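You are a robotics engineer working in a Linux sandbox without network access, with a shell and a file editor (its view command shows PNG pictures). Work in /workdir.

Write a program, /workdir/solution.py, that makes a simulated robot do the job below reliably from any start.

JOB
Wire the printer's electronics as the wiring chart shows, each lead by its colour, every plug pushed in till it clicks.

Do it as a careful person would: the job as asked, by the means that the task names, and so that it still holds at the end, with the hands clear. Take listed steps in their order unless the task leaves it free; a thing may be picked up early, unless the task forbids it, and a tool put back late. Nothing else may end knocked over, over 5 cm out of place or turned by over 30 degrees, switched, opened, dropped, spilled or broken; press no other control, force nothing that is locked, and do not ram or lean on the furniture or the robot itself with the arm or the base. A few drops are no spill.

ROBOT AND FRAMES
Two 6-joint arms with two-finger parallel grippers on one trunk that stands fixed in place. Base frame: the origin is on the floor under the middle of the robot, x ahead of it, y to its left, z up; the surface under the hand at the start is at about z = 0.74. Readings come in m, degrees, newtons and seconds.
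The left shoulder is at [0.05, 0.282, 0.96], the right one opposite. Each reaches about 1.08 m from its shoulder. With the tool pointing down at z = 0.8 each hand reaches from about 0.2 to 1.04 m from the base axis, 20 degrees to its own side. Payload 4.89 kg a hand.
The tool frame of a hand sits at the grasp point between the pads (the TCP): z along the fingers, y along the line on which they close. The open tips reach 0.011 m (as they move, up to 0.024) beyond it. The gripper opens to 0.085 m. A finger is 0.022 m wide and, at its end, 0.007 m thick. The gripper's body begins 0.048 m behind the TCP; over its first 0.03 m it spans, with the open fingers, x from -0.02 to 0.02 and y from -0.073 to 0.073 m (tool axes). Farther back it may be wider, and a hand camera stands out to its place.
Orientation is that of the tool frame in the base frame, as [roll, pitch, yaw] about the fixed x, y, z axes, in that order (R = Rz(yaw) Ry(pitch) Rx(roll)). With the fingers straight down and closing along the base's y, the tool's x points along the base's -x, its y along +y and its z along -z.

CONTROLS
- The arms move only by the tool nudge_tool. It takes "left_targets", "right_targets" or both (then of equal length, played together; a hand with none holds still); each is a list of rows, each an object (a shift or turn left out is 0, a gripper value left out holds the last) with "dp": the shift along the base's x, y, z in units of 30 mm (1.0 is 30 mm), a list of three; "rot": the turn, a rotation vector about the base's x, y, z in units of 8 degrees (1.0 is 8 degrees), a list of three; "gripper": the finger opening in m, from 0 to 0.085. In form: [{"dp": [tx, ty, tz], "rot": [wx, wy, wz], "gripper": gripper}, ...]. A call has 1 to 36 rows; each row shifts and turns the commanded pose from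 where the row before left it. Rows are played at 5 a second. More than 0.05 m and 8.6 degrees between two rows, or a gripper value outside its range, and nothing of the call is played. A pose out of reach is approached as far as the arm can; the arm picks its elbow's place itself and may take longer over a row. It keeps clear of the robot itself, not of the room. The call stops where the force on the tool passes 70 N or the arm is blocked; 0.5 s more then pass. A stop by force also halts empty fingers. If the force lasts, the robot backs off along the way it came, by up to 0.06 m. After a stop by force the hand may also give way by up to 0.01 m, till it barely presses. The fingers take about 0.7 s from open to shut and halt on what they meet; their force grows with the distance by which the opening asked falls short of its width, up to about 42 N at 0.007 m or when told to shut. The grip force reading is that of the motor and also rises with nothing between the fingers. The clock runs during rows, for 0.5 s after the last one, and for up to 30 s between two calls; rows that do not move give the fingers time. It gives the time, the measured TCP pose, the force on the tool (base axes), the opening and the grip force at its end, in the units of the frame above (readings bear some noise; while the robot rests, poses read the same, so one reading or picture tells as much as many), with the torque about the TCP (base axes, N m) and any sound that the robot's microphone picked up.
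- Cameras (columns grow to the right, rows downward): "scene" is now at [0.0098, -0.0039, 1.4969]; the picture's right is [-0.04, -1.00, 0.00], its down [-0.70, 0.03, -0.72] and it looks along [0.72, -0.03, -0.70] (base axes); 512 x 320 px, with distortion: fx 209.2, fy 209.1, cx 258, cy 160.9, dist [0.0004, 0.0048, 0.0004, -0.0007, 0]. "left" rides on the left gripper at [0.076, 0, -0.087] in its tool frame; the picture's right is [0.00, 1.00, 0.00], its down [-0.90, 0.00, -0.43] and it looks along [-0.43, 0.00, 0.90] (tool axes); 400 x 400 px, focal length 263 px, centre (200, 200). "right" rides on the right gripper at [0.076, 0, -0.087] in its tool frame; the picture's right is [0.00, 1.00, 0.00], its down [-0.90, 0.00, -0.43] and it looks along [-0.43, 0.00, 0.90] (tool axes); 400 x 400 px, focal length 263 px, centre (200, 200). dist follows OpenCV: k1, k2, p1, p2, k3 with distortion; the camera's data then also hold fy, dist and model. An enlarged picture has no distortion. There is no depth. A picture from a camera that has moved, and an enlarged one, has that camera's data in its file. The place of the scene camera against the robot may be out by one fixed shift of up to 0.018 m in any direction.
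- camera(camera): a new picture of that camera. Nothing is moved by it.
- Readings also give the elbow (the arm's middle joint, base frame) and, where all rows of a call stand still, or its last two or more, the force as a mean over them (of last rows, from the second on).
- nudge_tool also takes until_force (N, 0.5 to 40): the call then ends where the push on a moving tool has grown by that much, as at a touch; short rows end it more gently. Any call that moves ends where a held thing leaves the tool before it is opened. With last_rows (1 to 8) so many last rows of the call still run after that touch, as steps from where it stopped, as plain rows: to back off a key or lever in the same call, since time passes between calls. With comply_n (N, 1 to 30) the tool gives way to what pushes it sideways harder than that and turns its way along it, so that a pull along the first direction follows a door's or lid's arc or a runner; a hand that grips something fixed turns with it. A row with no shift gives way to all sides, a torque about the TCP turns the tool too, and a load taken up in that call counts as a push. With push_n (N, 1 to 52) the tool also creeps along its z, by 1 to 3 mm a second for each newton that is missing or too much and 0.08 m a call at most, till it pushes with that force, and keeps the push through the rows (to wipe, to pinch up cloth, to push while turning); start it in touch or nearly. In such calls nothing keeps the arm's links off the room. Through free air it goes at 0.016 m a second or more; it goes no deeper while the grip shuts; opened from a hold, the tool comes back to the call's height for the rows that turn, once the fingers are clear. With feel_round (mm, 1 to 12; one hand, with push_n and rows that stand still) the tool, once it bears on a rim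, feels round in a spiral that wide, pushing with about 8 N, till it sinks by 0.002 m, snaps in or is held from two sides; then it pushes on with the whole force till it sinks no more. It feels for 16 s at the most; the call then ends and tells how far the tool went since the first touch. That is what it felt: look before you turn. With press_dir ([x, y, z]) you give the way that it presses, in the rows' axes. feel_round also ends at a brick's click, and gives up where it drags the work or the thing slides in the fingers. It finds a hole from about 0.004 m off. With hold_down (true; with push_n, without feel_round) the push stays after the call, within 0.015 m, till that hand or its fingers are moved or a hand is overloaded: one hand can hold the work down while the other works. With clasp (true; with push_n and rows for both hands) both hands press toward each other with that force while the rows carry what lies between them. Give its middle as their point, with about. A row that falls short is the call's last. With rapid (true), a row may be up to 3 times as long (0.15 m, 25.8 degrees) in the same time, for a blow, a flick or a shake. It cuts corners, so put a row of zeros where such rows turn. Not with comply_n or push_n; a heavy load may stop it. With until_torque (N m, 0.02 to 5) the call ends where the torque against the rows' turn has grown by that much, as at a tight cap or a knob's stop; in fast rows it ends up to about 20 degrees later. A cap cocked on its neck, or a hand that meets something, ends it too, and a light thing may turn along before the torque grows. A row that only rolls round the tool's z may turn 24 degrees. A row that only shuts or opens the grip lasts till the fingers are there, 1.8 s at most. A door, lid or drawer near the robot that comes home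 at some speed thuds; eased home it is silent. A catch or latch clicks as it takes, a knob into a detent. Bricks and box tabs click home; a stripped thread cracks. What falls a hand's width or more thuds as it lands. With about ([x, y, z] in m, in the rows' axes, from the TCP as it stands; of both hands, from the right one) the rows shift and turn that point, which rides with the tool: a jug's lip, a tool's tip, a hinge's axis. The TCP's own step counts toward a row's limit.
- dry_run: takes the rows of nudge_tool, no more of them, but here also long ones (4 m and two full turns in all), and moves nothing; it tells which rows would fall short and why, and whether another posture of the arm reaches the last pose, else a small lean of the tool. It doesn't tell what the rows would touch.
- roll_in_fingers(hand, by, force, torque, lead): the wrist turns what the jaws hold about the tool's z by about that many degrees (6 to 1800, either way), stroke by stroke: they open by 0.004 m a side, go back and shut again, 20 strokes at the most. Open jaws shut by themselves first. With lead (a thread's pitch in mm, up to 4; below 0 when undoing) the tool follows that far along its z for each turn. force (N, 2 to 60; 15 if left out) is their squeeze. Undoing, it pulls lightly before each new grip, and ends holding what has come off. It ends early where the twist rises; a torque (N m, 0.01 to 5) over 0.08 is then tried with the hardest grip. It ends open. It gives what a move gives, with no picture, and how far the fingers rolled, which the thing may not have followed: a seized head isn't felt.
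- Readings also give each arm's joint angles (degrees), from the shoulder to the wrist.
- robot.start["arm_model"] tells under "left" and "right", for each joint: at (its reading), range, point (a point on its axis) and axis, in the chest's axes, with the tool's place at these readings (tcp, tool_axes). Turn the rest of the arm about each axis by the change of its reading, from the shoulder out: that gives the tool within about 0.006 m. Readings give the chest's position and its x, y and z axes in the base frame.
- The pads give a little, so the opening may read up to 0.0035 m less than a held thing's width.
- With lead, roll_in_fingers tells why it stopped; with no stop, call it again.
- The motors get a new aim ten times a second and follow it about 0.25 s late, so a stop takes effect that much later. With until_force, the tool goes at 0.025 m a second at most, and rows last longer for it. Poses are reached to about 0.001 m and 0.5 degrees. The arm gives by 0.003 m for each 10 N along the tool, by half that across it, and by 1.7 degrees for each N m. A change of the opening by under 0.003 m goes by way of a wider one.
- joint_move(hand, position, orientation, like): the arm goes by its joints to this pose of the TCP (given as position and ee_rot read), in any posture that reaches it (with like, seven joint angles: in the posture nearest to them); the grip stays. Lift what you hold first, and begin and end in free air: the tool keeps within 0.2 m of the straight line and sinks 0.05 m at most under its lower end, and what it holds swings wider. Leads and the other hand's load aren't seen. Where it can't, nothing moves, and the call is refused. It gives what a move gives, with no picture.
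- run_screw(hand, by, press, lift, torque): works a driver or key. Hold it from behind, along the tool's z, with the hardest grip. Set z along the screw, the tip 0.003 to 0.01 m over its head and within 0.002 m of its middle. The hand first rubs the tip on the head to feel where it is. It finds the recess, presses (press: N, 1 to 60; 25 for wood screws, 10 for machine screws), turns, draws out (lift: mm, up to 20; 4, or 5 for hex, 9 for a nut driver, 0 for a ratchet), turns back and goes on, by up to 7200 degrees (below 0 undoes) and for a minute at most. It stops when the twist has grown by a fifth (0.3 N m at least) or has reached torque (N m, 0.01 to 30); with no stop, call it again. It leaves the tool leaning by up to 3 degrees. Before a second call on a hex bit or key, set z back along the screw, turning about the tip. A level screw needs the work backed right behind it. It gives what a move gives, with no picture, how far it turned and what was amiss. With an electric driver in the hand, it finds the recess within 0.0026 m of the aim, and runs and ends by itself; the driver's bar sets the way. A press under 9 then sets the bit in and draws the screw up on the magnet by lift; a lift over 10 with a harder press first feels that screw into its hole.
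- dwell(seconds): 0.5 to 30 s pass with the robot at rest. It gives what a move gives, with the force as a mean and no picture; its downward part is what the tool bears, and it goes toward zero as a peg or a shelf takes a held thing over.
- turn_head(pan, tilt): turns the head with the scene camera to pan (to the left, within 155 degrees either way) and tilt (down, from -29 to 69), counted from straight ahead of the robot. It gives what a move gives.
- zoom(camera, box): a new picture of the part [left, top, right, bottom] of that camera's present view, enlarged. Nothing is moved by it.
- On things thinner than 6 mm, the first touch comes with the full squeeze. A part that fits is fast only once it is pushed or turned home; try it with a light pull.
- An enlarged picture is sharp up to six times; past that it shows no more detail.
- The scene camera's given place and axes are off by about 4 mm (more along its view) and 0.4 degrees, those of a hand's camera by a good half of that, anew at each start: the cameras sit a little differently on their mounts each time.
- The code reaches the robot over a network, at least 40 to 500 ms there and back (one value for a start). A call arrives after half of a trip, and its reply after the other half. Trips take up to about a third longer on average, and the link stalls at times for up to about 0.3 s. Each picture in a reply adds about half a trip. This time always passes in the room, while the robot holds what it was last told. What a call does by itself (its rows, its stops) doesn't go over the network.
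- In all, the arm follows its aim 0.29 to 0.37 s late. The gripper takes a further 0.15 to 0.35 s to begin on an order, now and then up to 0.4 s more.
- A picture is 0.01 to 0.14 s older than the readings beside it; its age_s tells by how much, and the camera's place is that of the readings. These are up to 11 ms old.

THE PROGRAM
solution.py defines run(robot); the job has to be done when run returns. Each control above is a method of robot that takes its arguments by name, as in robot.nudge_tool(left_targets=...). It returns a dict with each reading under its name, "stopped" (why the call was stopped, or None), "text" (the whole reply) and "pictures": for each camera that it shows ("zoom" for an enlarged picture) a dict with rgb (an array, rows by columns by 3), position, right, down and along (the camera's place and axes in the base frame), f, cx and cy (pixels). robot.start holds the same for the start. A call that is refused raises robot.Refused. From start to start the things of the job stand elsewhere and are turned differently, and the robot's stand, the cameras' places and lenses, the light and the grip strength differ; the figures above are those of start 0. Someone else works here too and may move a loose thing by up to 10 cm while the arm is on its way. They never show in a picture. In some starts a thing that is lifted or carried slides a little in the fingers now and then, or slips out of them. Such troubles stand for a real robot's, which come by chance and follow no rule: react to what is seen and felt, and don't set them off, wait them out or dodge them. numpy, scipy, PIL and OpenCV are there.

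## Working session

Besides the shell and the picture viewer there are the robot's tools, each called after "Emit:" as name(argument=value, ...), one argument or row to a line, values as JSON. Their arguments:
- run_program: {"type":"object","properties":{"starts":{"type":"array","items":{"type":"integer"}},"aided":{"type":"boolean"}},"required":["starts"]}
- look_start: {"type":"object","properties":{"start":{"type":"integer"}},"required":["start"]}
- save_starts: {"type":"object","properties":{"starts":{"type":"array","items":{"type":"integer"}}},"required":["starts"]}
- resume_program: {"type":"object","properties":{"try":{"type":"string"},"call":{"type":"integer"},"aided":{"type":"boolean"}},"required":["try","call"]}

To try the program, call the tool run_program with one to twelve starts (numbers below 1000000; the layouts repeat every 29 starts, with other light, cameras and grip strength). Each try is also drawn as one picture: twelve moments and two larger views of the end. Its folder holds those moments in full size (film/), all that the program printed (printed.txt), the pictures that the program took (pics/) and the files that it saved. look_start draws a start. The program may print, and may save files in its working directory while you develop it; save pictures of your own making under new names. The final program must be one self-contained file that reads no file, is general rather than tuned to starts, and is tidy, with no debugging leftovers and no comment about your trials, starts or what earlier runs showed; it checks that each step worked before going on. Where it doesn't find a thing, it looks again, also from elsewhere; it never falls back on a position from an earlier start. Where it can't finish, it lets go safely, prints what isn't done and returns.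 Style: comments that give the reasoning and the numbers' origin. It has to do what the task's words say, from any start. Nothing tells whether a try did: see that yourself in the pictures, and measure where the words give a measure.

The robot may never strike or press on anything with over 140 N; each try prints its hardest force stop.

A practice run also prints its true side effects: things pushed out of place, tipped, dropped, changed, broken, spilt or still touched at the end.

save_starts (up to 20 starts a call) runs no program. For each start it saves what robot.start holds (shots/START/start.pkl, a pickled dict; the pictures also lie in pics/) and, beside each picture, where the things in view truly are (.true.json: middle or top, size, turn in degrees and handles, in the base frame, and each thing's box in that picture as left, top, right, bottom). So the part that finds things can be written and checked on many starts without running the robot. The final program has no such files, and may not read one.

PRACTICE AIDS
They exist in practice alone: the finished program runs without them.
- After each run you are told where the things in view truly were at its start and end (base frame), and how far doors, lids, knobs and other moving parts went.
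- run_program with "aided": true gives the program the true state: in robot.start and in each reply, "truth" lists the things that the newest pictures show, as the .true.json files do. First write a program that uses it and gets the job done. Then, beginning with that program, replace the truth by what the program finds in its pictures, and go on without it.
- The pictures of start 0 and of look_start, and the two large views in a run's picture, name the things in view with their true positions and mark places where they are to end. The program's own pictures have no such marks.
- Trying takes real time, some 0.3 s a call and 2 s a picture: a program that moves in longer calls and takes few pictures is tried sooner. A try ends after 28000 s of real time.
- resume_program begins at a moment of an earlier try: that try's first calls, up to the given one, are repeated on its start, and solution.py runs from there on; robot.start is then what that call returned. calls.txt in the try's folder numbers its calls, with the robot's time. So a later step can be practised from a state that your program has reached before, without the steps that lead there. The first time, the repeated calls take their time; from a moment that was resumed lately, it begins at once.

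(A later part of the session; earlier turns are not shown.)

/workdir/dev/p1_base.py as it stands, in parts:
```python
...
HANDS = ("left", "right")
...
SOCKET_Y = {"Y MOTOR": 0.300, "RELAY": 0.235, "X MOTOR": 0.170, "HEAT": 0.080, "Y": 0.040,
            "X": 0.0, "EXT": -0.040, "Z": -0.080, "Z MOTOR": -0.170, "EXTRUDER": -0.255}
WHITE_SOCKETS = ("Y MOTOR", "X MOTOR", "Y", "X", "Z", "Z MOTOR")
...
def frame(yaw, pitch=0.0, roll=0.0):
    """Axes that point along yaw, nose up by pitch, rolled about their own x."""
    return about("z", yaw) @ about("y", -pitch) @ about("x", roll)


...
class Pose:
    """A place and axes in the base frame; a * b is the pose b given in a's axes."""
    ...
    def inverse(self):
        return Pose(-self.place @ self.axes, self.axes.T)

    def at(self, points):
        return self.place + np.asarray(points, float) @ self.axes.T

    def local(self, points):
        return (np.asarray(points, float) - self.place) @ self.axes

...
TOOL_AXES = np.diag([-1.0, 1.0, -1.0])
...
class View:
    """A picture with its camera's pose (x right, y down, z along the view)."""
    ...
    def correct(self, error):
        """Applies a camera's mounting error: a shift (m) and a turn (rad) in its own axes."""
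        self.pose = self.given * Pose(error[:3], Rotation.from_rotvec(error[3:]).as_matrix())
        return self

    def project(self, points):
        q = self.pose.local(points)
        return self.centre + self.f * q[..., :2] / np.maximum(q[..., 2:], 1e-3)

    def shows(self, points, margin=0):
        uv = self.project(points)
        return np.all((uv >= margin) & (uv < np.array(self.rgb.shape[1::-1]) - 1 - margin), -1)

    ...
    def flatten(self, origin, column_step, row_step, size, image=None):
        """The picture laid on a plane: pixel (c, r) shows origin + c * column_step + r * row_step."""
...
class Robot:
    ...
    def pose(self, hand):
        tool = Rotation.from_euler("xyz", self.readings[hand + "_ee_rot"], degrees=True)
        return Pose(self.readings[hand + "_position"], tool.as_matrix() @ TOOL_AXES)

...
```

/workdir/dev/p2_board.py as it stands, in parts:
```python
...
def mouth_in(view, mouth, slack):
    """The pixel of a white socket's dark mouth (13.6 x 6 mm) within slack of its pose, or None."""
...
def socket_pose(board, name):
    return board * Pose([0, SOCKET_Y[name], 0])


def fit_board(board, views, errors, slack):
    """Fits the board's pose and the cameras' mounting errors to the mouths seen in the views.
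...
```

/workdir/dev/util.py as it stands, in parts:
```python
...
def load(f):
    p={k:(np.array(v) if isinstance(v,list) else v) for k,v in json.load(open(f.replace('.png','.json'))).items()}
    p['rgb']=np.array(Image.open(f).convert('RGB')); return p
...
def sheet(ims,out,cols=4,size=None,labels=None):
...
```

```bash
cd /workdir/dev; cat > ld.py <<'E'
import sys,glob,pickle,os
sys.path.insert(0,'/workdir/dev')
from util import sheet
os.makedirs('/tmp/w',exist_ok=True); os.chdir('/tmp/w')
for _f in sorted(glob.glob('/workdir/dev/p[0-9]_*.py')): exec(compile(open(_f).read(),_f,'exec'))
def loadv(f):
    d=pickle.load(open(f,'rb')); v=View(d['picture']).correct(d['error']); v.d=d
    v.tool=None if d['tool'] is None else Pose(*d['tool']); return v
E
cat > /tmp/a.py <<'E'
exec(open('/workdir/dev/ld.py').read())
for f in sorted(glob.glob('/workdir/runs/011_start0/v*.pkl')):
    v=loadv(f)
    if v.tool is None: continue
    m=v.tool.inverse()*v.given
    ax=m.axes
    print(os.path.basename(f),v.d['camera'],np.round(m.place*1000,2),np.round(Rotation.from_matrix(ax).as_rotvec(degrees=True),2),v.tool,v.d['picture'].get('age_s'))
print(v.d['picture'].keys())
ims=[loadv(f).rgb for f in sorted(glob.glob('/workdir/runs/011_start0/v*gripper.pkl'))]
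sheet(ims,'/tmp/s.png',3,600)
E
python3 /tmp/a.py
```

```text
v0007_cal.pkl left [-75.65  -0.02  87.79] [113.12 113.12  25.53] [0.8357 0.2218 0.9267 | -39.8 24.4 -0.0] 0.034
v0017_cal.pkl left [-75.5    0.32  87.91] [113.26 113.08  25.46] [0.8649 0.1850 0.9263 | 0.2 12.8 0.0] 0.046
v0027_cal.pkl left [-75.31  -0.01  87.52] [113.24 113.16  25.45] [0.8308 0.1423 0.9236 | 40.3 29.6 -0.1] 0.024
v0037_cal.pkl left [-75.28  -0.25  87.43] [113.18 113.21  25.52] [0.7936 0.1860 0.8724 | -0.3 52.4 0.3] 0.032
v0048_cal.pkl right [-74.65  -0.49  86.44] [113.09 113.09  25.49] [0.8370 0.0545 0.9252 | -40.0 24.5 0.2] 0.016
v0050_cal.pkl right [-75.4   -0.82  87.29] [113.24 113.07  25.41] [0.8643 0.0151 0.9303 | 0.3 12.5 0.0] 0.017
v0060_cal.pkl right [-75.6   -1.25  87.53] [113.21 113.18  25.47] [0.8299 -0.0279 0.9219 | 40.5 29.9 -0.3] 0.031
v0062_cal.pkl right [-75.03  -0.94  87.1 ] [113.1  113.19  25.55] [0.7935 0.0160 0.8714 | -0.2 52.3 0.3] 0.022
v0075_gripper.pkl right [-75.92  -0.3   88.1 ] [113.19 113.08  25.45] [0.5989 -0.1356 1.0020 | 90.0 59.6 -0.0] 0.021
v0085_gripper.pkl right [-75.92  -0.3   88.1 ] [113.19 113.07  25.45] [0.5989 -0.1356 1.0020 | 90.0 59.6 -0.0] 0.043
v0095_gripper.pkl right [-75.92  -0.3   88.1 ] [113.2  113.07  25.46] [0.5989 -0.1356 1.0020 | 90.0 59.6 -0.0] 0.032
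v0106_over.pkl right [-74.41   0.25  87.9 ] [113.22 113.06  25.5 ] [0.8045 0.0750 0.8484 | -73.8 -30.5 0.0] 0.048
v0116_pre.pkl right [-74.59   0.22  87.03] [113.14 113.    25.49] [0.8069 0.0676 0.8146 | -73.8 12.2 0.3] 0.042
v0127_closed.pkl right [-74.59   0.22  87.03] [113.15 113.    25.49] [0.8069 0.0676 0.8146 | -73.8 12.2 0.3] 0.029
v0137_lifted.pkl right [-74.78   0.18  87.17] [113.15 112.99  25.54] [0.8071 0.0666 0.8749 | -73.8 12.2 0.3] 0.049
v0139_front.pkl right [-75.46  -0.83  87.08] [113.2  113.07  25.46] [0.8220 -0.0004 0.8496 | -0.1 19.9 -0.1] 0.047
v0157_in.pkl right [-75.3   -0.9   87.24] [113.13 113.13  25.55] [0.8527 -0.0018 0.8502 | -0.2 19.9 -0.1] 0.034
v0186_after.pkl right [-75.48  -1.01  87.06] [113.23 113.08  25.4 ] [0.8331 -0.0052 0.8503 | 4.9 20.0 -0.4] 0.032
v0192_seated.pkl right [-74.97  -0.97  86.99] [113.17 113.17  25.45] [0.8606 -0.0010 0.9011 | 0.1 20.0 0.1] 0.038
v0203_over.pkl left [-76.09  -0.28  87.4 ] [113.18 113.03  25.62] [0.7395 0.2122 0.8493 | -115.7 -30.7 0.2] 0.032
v0205_pre.pkl left [-75.53  -0.03  87.59] [113.14 113.    25.53] [0.7363 0.2056 0.8078 | -115.9 20.1 -0.0] 0.026
v0217_closed.pkl left [-75.49   0.32  87.58] [113.15 113.02  25.51] [0.7364 0.2056 0.7670 | -115.9 20.1 -0.0] 0.045
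v0227_lifted.pkl left [-75.36   0.05  87.53] [113.13 113.01  25.5 ] [0.7356 0.2057 0.8262 | -115.9 20.1 -0.0] 0.031
v0229_front.pkl left [-75.62  -0.18  87.54] [113.2  113.08  25.48] [0.8297 0.0395 0.8050 | -0.3 20.0 0.1] 0.05
v0254_in.pkl left [-75.48  -0.11  87.65] [113.19 113.12  25.45] [0.8537 0.0393 0.8055 | 0.1 19.0 0.4] 0.044
v0289_after.pkl left [-75.53  -0.18  87.75] [113.22 113.1   25.47] [0.8267 0.0365 0.8055 | 4.9 19.9 0.0] 0.047
v0307_seated.pkl left [-75.32   0.38  87.78] [113.17 113.1   25.45] [0.8526 0.0412 0.8532 | 0.1 20.3 0.0] 0.039
v0310_over.pkl left [-75.89   0.16  87.48] [113.22 113.12  25.57] [0.6534 -0.1133 0.8476 | 117.9 -30.8 0.0] 0.023
v0320_pre.pkl left [-75.38   0.12  87.51] [113.22 113.06  25.58] [0.6525 -0.1080 0.8070 | 118.1 19.8 0.1] 0.037
v0332_closed.pkl left [-75.43   0.1   87.48] [113.24 113.06  25.55] [0.6498 -0.1082 0.7671 | 118.2 20.4 -0.1] 0.046
v0342_lifted.pkl left [-75.33   0.09  87.12] [113.23 113.05  25.56] [0.6502 -0.1073 0.8276 | 118.2 20.4 -0.1] 0.033
v0346_front.pkl left [-75.69   0.28  87.64] [113.16 113.04  25.45] [0.8316 0.1591 0.8062 | 0.1 19.7 0.2] 0.049
v0359_in.pkl left [-75.77  -0.07  87.73] [113.18 113.14  25.45] [0.8535 0.1597 0.8054 | -0.1 18.7 0.2] 0.018
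v0395_after.pkl left [-75.43   0.18  87.53] [113.2  113.12  25.54] [0.8272 0.1557 0.8063 | 5.1 20.2 0.2] 0.021
v0410_seated.pkl left [-75.4    0.15  87.57] [113.16 113.05  25.42] [0.8530 0.1606 0.8539 | 0.0 20.0 0.1] 0.028
dict_keys(['position', 'right', 'down', 'along', 'f', 'cx', 'cy', 'age_s', 'rgb'])
```

View /tmp/s.png

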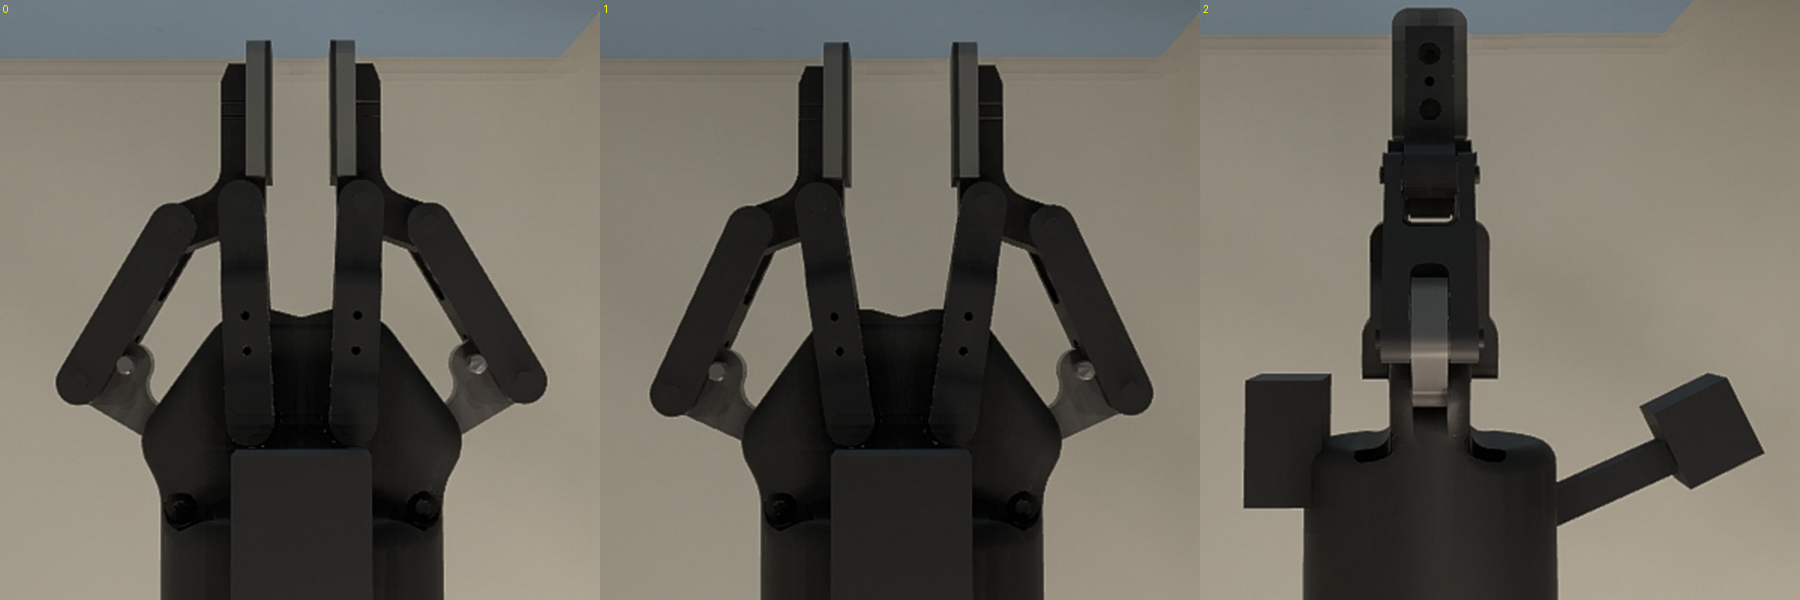

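```bash
cat > /tmp/a.py <<'E'
exec(open('/workdir/dev/ld.py').read())
for run in ['011_start0','010_start0','010_start5','010_start7']:
  for hand in HANDS:
    A=[];b=[]
    for f in sorted(glob.glob('/workdir/runs/%s/v*.pkl'%run)):
        v=loadv(f)
        if v.d['camera']!=hand: continue
        A.append(np.c_[v.tool.axes,np.eye(3)]); b.append(v.given.place-v.tool.place)
    A=np.concatenate(A); b=np.concatenate(b)
    x=np.linalg.lstsq(A,b,rcond=None)[0]
    print(run,hand,len(b)//3,np.round(x*1000,2),'rms',np.round(1000*np.std(A@x-b),3))
# starts
M=[]
for k in range(20):
    s=pickle.load(open('/workdir/shots/%d/start.pkl'%k,'rb'))
    row=[]
    for hand in HANDS:
        tool=Pose(s[hand+'_position'],Rotation.from_euler("xyz", s[hand + "_ee_rot"], degrees=True).as_matrix()@TOOL_AXES)
        m=tool.inverse()*View(s['pictures'][hand]).given
        row+=list(m.place*1000)+[s['pictures'][hand]['f']]
    M.append(row)
M=np.array(M); print(np.round(M,2)); print(M.mean(0),M.std(0))
E
python3 /tmp/a.py
```

```text
011_start0 left 20 [-75.68   0.04  86.96  -0.08   0.04   0.65] rms 0.152
011_start0 right 15 [-75.58   0.07  87.16   0.39  -1.     0.11] rms 0.148
010_start0 left 4 [-75.89   0.23  87.11  -0.01   0.03   0.62] rms 0.131
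010_start0 right 4 [-75.82   0.12  86.96   0.4   -1.18   0.47] rms 0.164
010_start5 left 4 [-75.56   0.41  86.88  -0.1   -0.34   0.8 ] rms 0.17
010_start5 right 4 [-75.83   0.14  86.69   1.57  -0.32   0.86] rms 0.183
010_start7 left 4 [-75.68  -0.04  87.15  -0.02   0.32   0.32] rms 0.108
010_start7 right 4 [-75.63   0.31  87.07  -0.08  -1.5    0.34] rms 0.227
[[-75.8    0.    87.5  262.7  -75.2   -1.    87.2  262.7 ]
 [-75.6    0.    87.5  262.7  -75.8    1.1   87.2  262.7 ]
 [-75.7    0.2   88.   262.7  -77.1   -0.6   87.1  262.7 ]
 [-75.6    0.4   87.8  262.7  -77.1    0.1   87.3  262.7 ]
 [-75.5   -0.3   87.8  262.7  -74.4    0.15  87.2  262.7 ]
 [-75.7   -0.1   87.9  262.7  -73.9    0.1   87.5  262.7 ]
 [-75.7   -0.    87.8  262.7  -76.7   -0.7   87.3  262.7 ]
 [-75.6    0.3   87.3  262.7  -76.    -1.05  87.6  262.7 ]
 [-76.     0.1   87.7  262.7  -75.6   -1.3   87.5  262.7 ]
 [-75.9    0.    87.6  262.7  -74.3    0.3   87.3  262.7 ]
 [-75.9    0.2   87.6  262.7  -75.    -0.5   87.4  262.7 ]
 [-75.7    0.1   88.   262.7  -74.5   -0.48  87.8  262.7 ]
 [-76.1   -0.4   87.6  262.7  -74.     0.1   87.4  262.7 ]
 [-75.6   -0.2   87.8  262.7  -75.     1.6   87.6  262.7 ]
 [-75.7   -0.1   87.6  262.7  -76.1    0.9   87.2  262.7 ]
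 [-75.6    0.1   87.5  262.7  -76.8   -0.9   87.2  262.7 ]
 [-75.9   -0.2   87.6  262.7  -74.5    0.1   87.2  262.7 ]
 [-76.     0.1   87.7  262.7  -74.9   -1.1   87.4  262.7 ]
 [-75.7   -0.1   87.6  262.7  -76.2    0.5   87.4  262.7 ]
 [-75.6    0.2   87.9  262.7  -74.7   -0.9   87.4  262.7 ]]
[-75.745    0.015   87.69   262.7    -75.39    -0.1789  87.36   262.7   ] [0.1627 0.1956 0.1786 0.     1.0065 0.7842 0.1715 0.    ]
```

```bash
cat > /tmp/a.py <<'E'
exec(open('/workdir/dev/ld.py').read())
for d in ['011_start0','010_start0','010_start5','010_start7']:
    d='/workdir/runs/'+d
    views=[loadv(f) for f in sorted(glob.glob(d+'/v*_cal.pkl'))]
    views=[(v.d['camera'],v) for v in views]
    board=Pose(*pickle.load(open(d+'/calviews.pkl','rb'))); errors={c:np.zeros(6) for c in('scene','left','right')}
    for s in(0.016,0.004): board,errors,c=fit_board(board,views,errors,s)
    obs=[]
    for cam,v in views:
        v.correct(errors[cam])
        for n in WHITE_SOCKETS:
            m=socket_pose(board,n)
            if cam!='scene' and v.shows(m.at([[0,.012,0],[0,-.012,0]]),4).all():
                px=mouth_in(v,m,0.004)
                if px is not None: obs.append((cam,v,n,px))
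    for free in (0,1):
      def res(v):
        b=Pose(v[:3],frame(v[3])); e={'left':v[4:10],'right':v[10:16]}; off={'left':np.zeros(3),'right':v[16:19]}
        r=[e[h]/np.r_[.002,.002,.003,[.004]*3] for h in HANDS]+[v[16:19]/(0.005 if free else 1e-6)]
        for cam,vw,n,px in obs:
            X=b.at(np.array([0,SOCKET_Y[n],0]))+off[cam]; vw.correct(e[cam])
            r.append((vw.project(X)-px)*vw.pose.local(X)[2]/vw.f/0.0001)
        return np.concatenate(r)
      f=least_squares(res,np.r_[board.place,board.yaw,errors['left'],errors['right'],0,0,0],x_scale='jac')
      x=f.x; sd=np.sqrt(np.diag(np.linalg.inv(f.jac.T@f.jac)))
      print(d[-10:],free,np.round(x[:3]*1000,2),round(x[3],2),'L',np.round(x[4:7]*1000,1),np.round(np.degrees(x[7:10]),2),'R',np.round(x[10:13]*1000,1),np.round(np.degrees(x[13:16]),2),'off',np.round(x[16:19]*1000,2),'rms',np.round(np.sqrt(np.mean(f.fun[15:]**2))/10,3), 'sd',np.round(sd[[0,1,2,16,17,18]]*1000,2))
E
python3 /tmp/a.py
```

```text
011_start0 0 [874.7   79.07 784.34] 0.02 L [-1.6 -1.3 -0.7] [ 0.04 -0.04  0.33] R [ 0.3 -1.  -0.9] [0.07 0.18 0.11] off [ 0. -0.  0.] rms 0.196 sd [0.04 0.06 0.12 0.   0.   0.  ]
011_start0 1 [874.47  79.83 784.16] -0.09 L [-0.8 -1.3 -0.4] [ 0.09 -0.1   0.38] R [ 0.2  0.1 -0.9] [0.24 0.09 0.2 ] off [ 0.47 -1.3   0.54] rms 0.104 sd [0.12 0.09 0.18 0.18 0.11 0.23]
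010_start0 0 [874.86  78.78 783.73] 0.16 L [-3.7 -2.5 -0.4] [-0.14  0.36  0.35] R [ 0.2 -0.9 -0.5] [ 0.11  0.17 -0.03] off [ 0. -0. -0.] rms 0.176 sd [0.05 0.06 0.14 0.   0.   0.  ]
010_start0 1 [874.67  79.41 784.29] 0.03 L [-2.8 -1.4 -0.4] [0.01 0.26 0.42] R [ 0.1 -0.9 -0.3] [0.14 0.09 0.08] off [ 0.32 -0.98 -0.7 ] rms 0.099 sd [0.17 0.09 0.22 0.24 0.11 0.28]
010_start5 0 [875.96  79.83 784.79] 0.47 L [-1.7  1.7  1.3] [ 0.1   0.01 -0.51] R [-0.2 -1.  -4.5] [-0.23  0.23 -0.3 ] off [ 0.  0. -0.] rms 0.202 sd [0.04 0.05 0.12 0.   0.   0.  ]
010_start5 1 [874.28  79.81 784.63] -0.22 L [-0.3  1.1  1.2] [ 0.03 -0.42 -0.07] R [ 1.7 -0.6 -4.5] [-0.18 -0.27  0.09] off [2.5  0.11 0.33] rms 0.095 sd [0.14 0.09 0.21 0.2  0.11 0.26]
010_start7 0 [774.48 -70.84 784.23] -0.07 L [ 0.9  0.4 -2.2] [-0.34  0.11 -0.08] R [ 1.6 -0.  -0.1] [-0.09 -0.07 -0.11] off [ 0. -0. -0.] rms 0.207 sd [0.05 0.06 0.12 0.   0.   0.  ]
010_start7 1 [774.21 -70.1  784.73] -0.24 L [ 1.9  1.5 -2.2] [-0.16  0.01  0.02] R [ 1.9 -0.1  0.1] [-0.08 -0.27 -0.01] off [ 0.51 -1.22 -0.69] rms 0.109 sd [0.12 0.08 0.17 0.18 0.11 0.24]
```

```bash
cat > /tmp/a.py <<'E'
exec(open('/workdir/dev/ld.py').read())
import json
ims=[]
for d in ['010_start0','010_start5','010_start7']:
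    fs=sorted(glob.glob('/workdir/runs/%s/v*.pkl'%d)); print([os.path.basename(f) for f in fs])
    v=loadv(fs[-1]); print(v.rgb.shape,v.f)
for k in range(20):
    T=json.load(open(glob.glob('/workdir/shots/%d/pics/*scene.true.json'%k)[0]))
    if k==0: print(T if len(str(T))<3000 else str(T)[:3000])
E
python3 /tmp/a.py
```

```text
['v0003_board.pkl', 'v0004_cal.pkl', 'v0005_cal.pkl', 'v0007_cal.pkl', 'v0009_cal.pkl', 'v0011_cal.pkl', 'v0013_cal.pkl', 'v0016_cal.pkl', 'v0018_cal.pkl', 'v0020_cal.pkl', 'v0022_cal.pkl', 'v0024_survey.pkl', 'v0025_survey.pkl', 'v0026_survey.pkl', 'v0027_survey.pkl']
(320, 512, 3) 836.4
['v0003_board.pkl', 'v0004_cal.pkl', 'v0005_cal.pkl', 'v0007_cal.pkl', 'v0009_cal.pkl', 'v0011_cal.pkl', 'v0013_cal.pkl', 'v0016_cal.pkl', 'v0018_cal.pkl', 'v0020_cal.pkl', 'v0022_cal.pkl', 'v0024_survey.pkl', 'v0025_survey.pkl', 'v0026_survey.pkl', 'v0027_survey.pkl']
(320, 512, 3) 879.5
['v0003_board.pkl', 'v0004_cal.pkl', 'v0005_cal.pkl', 'v0007_cal.pkl', 'v0009_cal.pkl', 'v0011_cal.pkl', 'v0013_cal.pkl', 'v0016_cal.pkl', 'v0018_cal.pkl', 'v0020_cal.pkl', 'v0022_cal.pkl', 'v0024_survey.pkl', 'v0025_survey.pkl', 'v0026_survey.pkl', 'v0027_survey.pkl']
(320, 512, 3) 798.8
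{'time_s': 0.0, 'things': [{'name': 'red lead', 'centre': [0.708, -0.095, 0.743], 'corners': [[0.78, -0.032, 0.746], [0.748, -0.008, 0.746], [0.648, -0.152, 0.742], [0.677, -0.17, 0.742]], 'top_z': 0.746, 'box': [252, 161, 286, 180]}, {'name': 'red plug', 'centre': [0.76, 0.007, 0.746], 'size': [0.016, 0.012, 0.042], 'yaw': -37.0, 'tilt': 90, 'foot_top_z': [0.74, 0.752], 'box': [244, 161, 252, 166]}, {'name': 'red plug', 'centre': [0.792, -0.016, 0.746], 'size': [0.016, 0.012, 0.042], 'yaw': -37.0, 'tilt': 90, 'foot_top_z': [0.74, 0.752], 'box': [249, 157, 256, 162]}, {'name': 'green lead', 'centre': [0.658, 0.145, 0.743], 'corners': [[0.693, 0.055, 0.746], [0.657, 0.225, 0.742], [0.626, 0.22, 0.742], [0.654, 0.049, 0.746]], 'top_z': 0.746, 'box': [200, 173, 239, 187]}, {'name': 'green plug', 'centre': [0.657, 0.03, 0.746], 'size': [0.016, 0.012, 0.042], 'yaw': -171.0, 'tilt': 90, 'foot_top_z': [0.74, 0.752], 'box': [239, 176, 248, 181]}, {'name': 'green plug', 'centre': [0.696, 0.037, 0.746], 'size': [0.016, 0.012, 0.042], 'yaw': -171.0, 'tilt': 90, 'foot_top_z': [0.74, 0.752], 'box': [238, 171, 247, 175]}, {'name': 'blue lead', 'centre': [0.796, 0.171, 0.743], 'corners': [[0.842, 0.086, 0.746], [0.789, 0.249, 0.742], [0.758, 0.24, 0.742], [0.803, 0.075, 0.746]], 'top_z': 0.746, 'box': [201, 153, 235, 166]}, {'name': 'blue plug', 'centre': [0.809, 0.057, 0.746], 'size': [0.016, 0.012, 0.042], 'yaw': -164.0, 'tilt': 90, 'foot_top_z': [0.74, 0.752], 'box': [235, 155, 243, 159]}, {'name': 'blue plug', 'centre': [0.847, 0.068, 0.746], 'size': [0.016, 0.012, 0.042], 'yaw': -164.0, 'tilt': 90, 'foot_top_z': [0.74, 0.752], 'box': [233, 150, 241, 154]}, {'name': 'yellow lead', 'centre': [0.766, 0.307, 0.743], 'corners': [[0.813, 0.372, 0.742], [0.792, 0.383, 0.742], [0.706, 0.233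, 0.746], [0.741, 0.215, 0.746]], 'top_z': 0.746, 'box': [175, 158, 206, 173]}, {'name': 'yellow plug', 'centre': [0.697, 0.214, 0.746], 'size': [0.016, 0.012, 0.045], 'yaw': 153.0, 'tilt': 90, 'foot_top_z': [0.74, 0.752], 'box': [201, 171, 210, 176]}, {'name': 'yellow plug', 'centre': [0.732, 0.196, 0.746], 'size': [0.016, 0.012, 0.045], 'yaw': 154.0, 'tilt': 90, 'foot_top_z': [0.74, 0.752], 'box': [206, 167, 215, 171]}, {'name': 'black lead', 'centre': [0.685, -0.206, 0.744], 'corners': [[0.739, -0.266, 0.742], [0.655, -0.116, 0.747], [0.62, -0.134, 0.746], [0.713, -0.28, 0.742]], 'top_z': 0.747, 'box': [275, 165, 307, 184]}, {'name': 'black plug', 'centre': [0.61, -0.117, 0.746], 'size': [0.012, 0.012, 0.044], 'yaw': 30.0, 'tilt': 90, 'foot_top_z': [0.74, 0.752]}, {'name': 'black plug', 'centre': [0.645, -0.099, 0.746], 'size': [0.012, 0.012, 0.044], 'yaw': 28.0, 'tilt': 88, 'foot_top_z': [0.74, 0.753]}]}
```

```bash
cd /workdir/runs/011_start0; cat printed.txt | head -30; head -5 calls.txt | cut -c1-200; ls /workdir /workdir/shots/1 /workdir/shots/1/pics
```

```text
1 1.9 s nudge_tool
2 4.2 s nudge_tool
3 4.3 s zoom
4 4.9 s zoom
5 5.1 s zoom
/workdir:
dev
pics
runs
shots
solution.py
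start0

/workdir/shots/1:
pics
start.pkl

/workdir/shots/1/pics:
000_left.json
000_left.png
000_left.true.json
000_right.json
000_right.png
000_right.true.json
000_scene.json
000_scene.png
000_scene.true.json
```

```bash
cat > /tmp/a.py <<'E'
exec(open('/workdir/dev/ld.py').read())
import json
COL={'red':(230,40,40),'green':(40,190,60),'blue':(60,90,240),'yellow':(230,210,30),'black':(20,20,20)}
ims=[]
for k in range(20):
    T=json.load(open('/workdir/shots/%d/pics/000_scene.true.json'%k))['things']
    s=pickle.load(open('/workdir/shots/%d/start.pkl'%k,'rb'))
    v=View(s['pictures']['scene'])
    im=v.flatten(np.array([0.95,0.5,0.746]),[0,-0.002,0],[-0.002,0,0],(480,240)).copy()
    for t in T:
        if 'plug' in t['name']:
            c=np.array(t['centre']); d=frame(t['yaw']+90)[:,0]
            P=lambda p:(int((0.5-p[1])/0.002),int((0.95-p[0])/0.002))
            cv2.arrowedLine(im,P(c-d*0.02),P(c+d*0.022),COL[t['name'].split()[0]],1,tipLength=0.3)
    ims.append(im)
sheet(ims,'/tmp/s.png',4)
E
python3 /tmp/a.py
```

```text
(no output)
```

View /tmp/s.png

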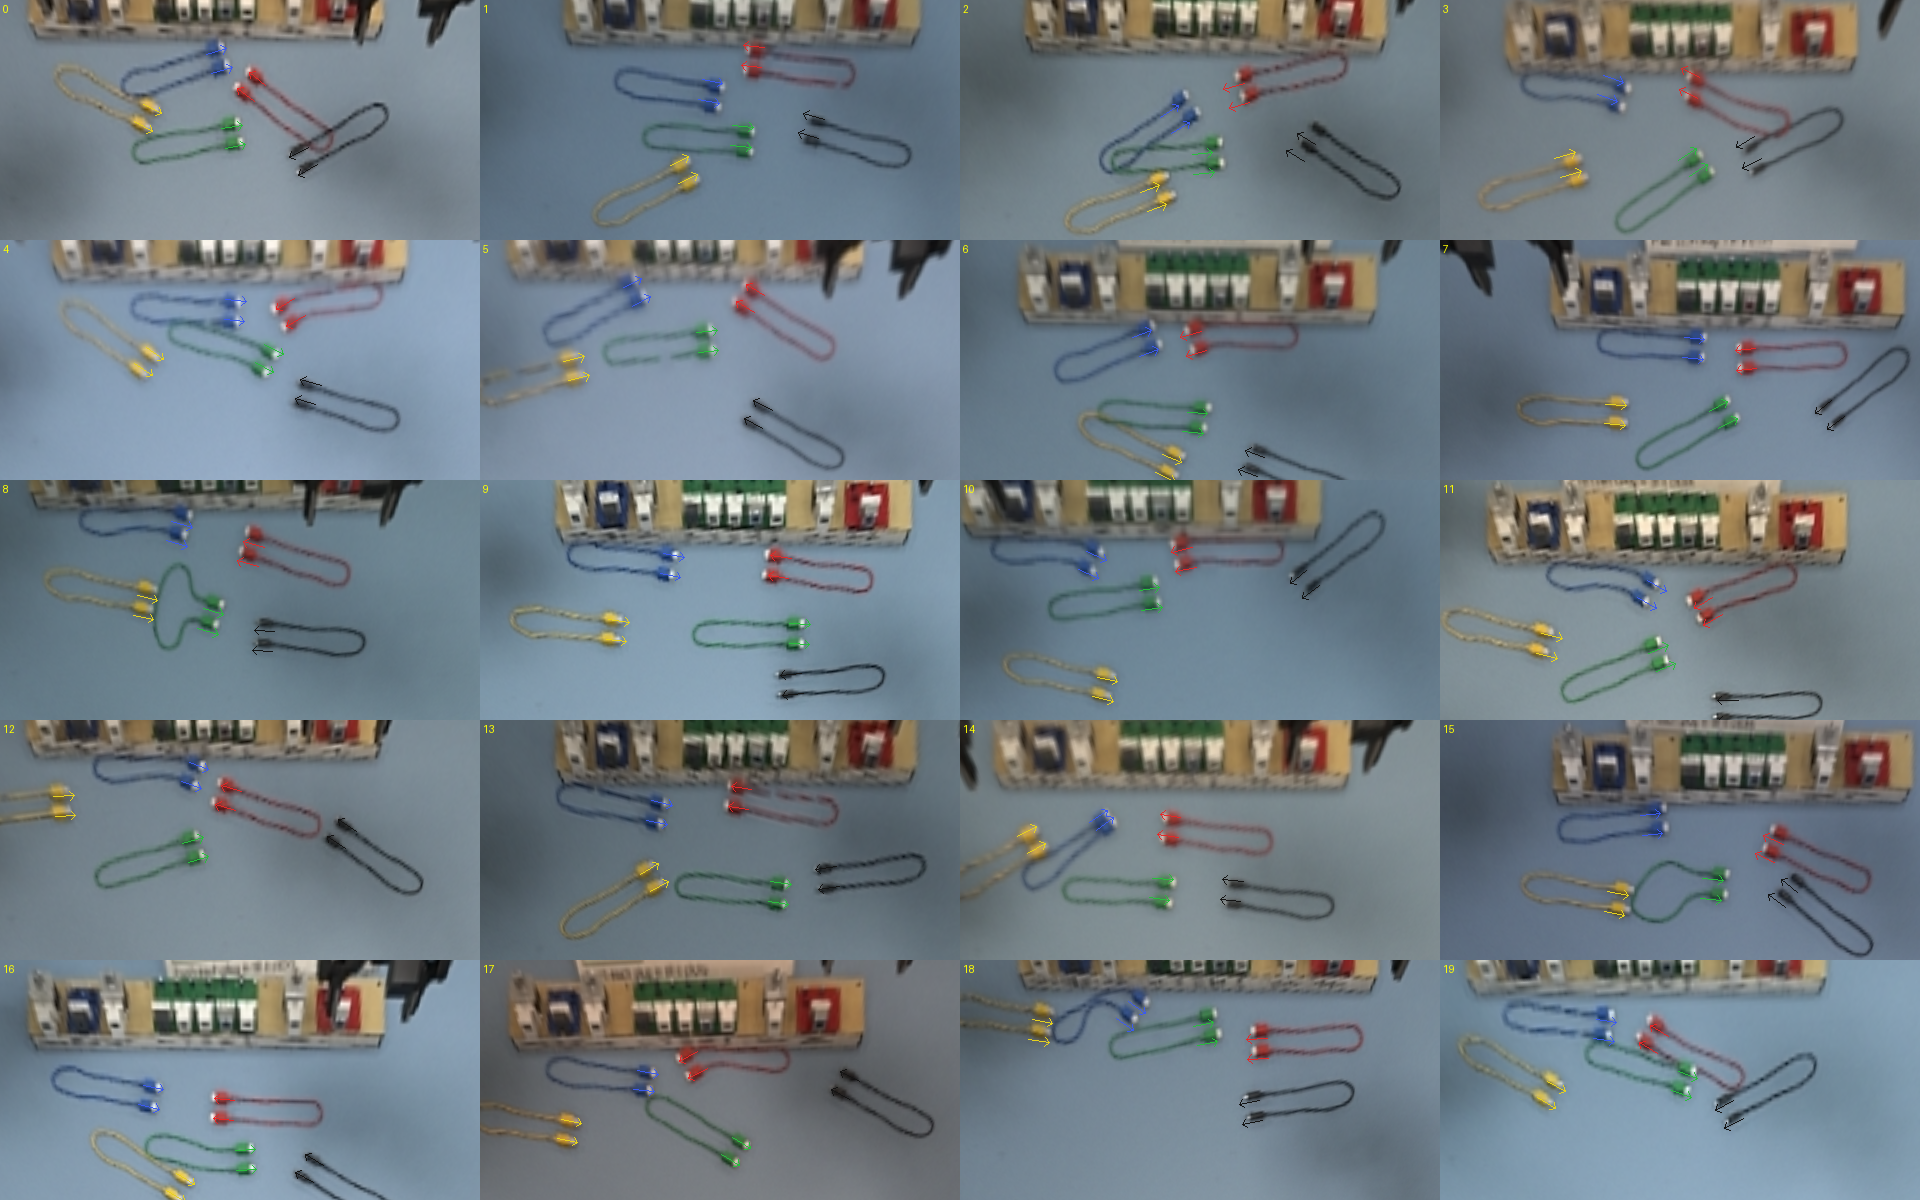

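```bash
cat > /tmp/a.py <<'E'
exec(open('/workdir/dev/ld.py').read())
v=loadv('/workdir/runs/011_start0/v0412_survey.pkl')
a=v.flatten(np.array([0.95,0.5,0.746]),[0,-0.001,0],[-0.001,0,0],(900,480))
v=loadv('/workdir/runs/011_start0/v0003_board.pkl')
b=v.flatten(np.array([0.95,0.5,0.746]),[0,-0.001,0],[-0.001,0,0],(900,480))
sheet([b,a],'/tmp/s.png',2)
import json
for k in range(20):
    T=json.load(open('/workdir/shots/%d/pics/000_scene.true.json'%k))['things']
    ch=[t for t in T if 'chart' in t['name']]
    print(k,ch[0] if ch else None)
    if k>2: break
E
python3 /tmp/a.py; ls /workdir/runs/011_start0/film
```

```text
0 None
1 None
2 None
3 None
00_0s.png
01_22s.png
02_47s.png
03_70s.png
04_95s.png
05_120s.png
06_159s.png
07_202s.png
08_252s.png
09_314s.png
10_388s.png
11_473s.png
```

View /tmp/s.png

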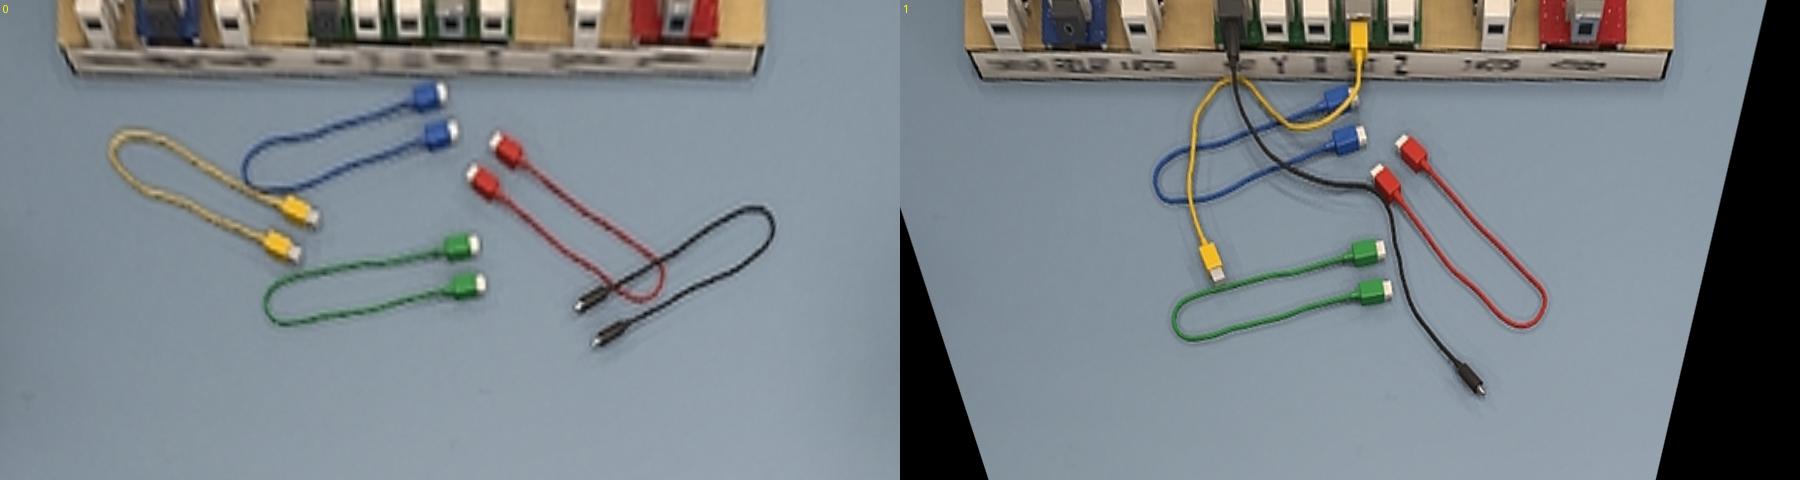

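View /workdir/runs/011_start0/film.png

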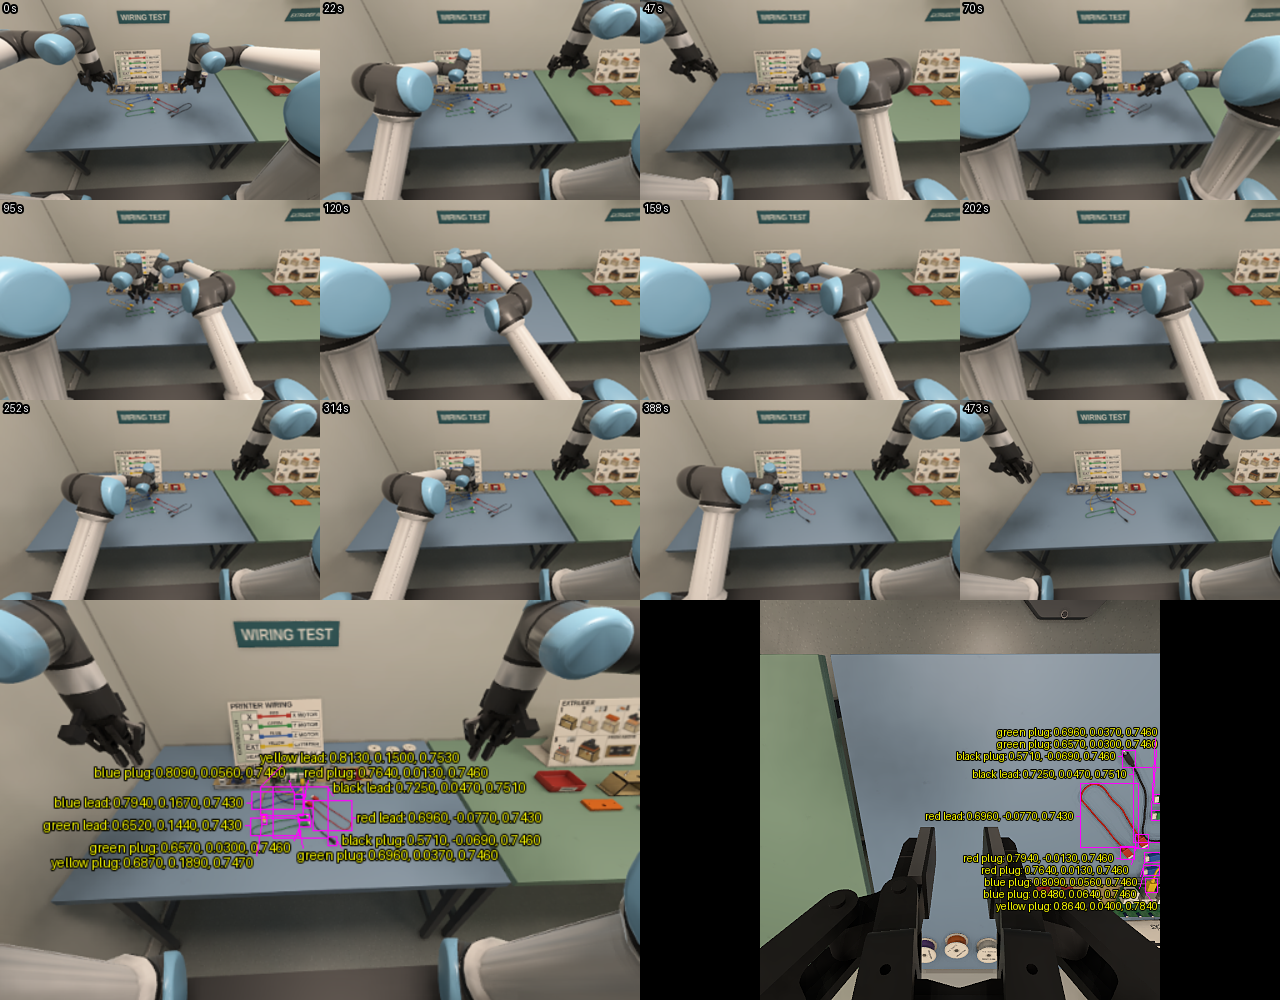

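```bash
cat > /tmp/a.py <<'E'
exec(open('/workdir/dev/ld.py').read())
fs=[f for f in sorted(glob.glob('/workdir/runs/011_start0/v*.pkl')) if int(os.path.basename(f)[1:5])>200 and 'survey' not in f and 'after' not in f and 'over' not in f]
sheet([loadv(f).rgb for f in fs],'/tmp/s.png',6,320,[os.path.basename(f) for f in fs])
E
python3 /tmp/a.py
```

```text
(no output)
```

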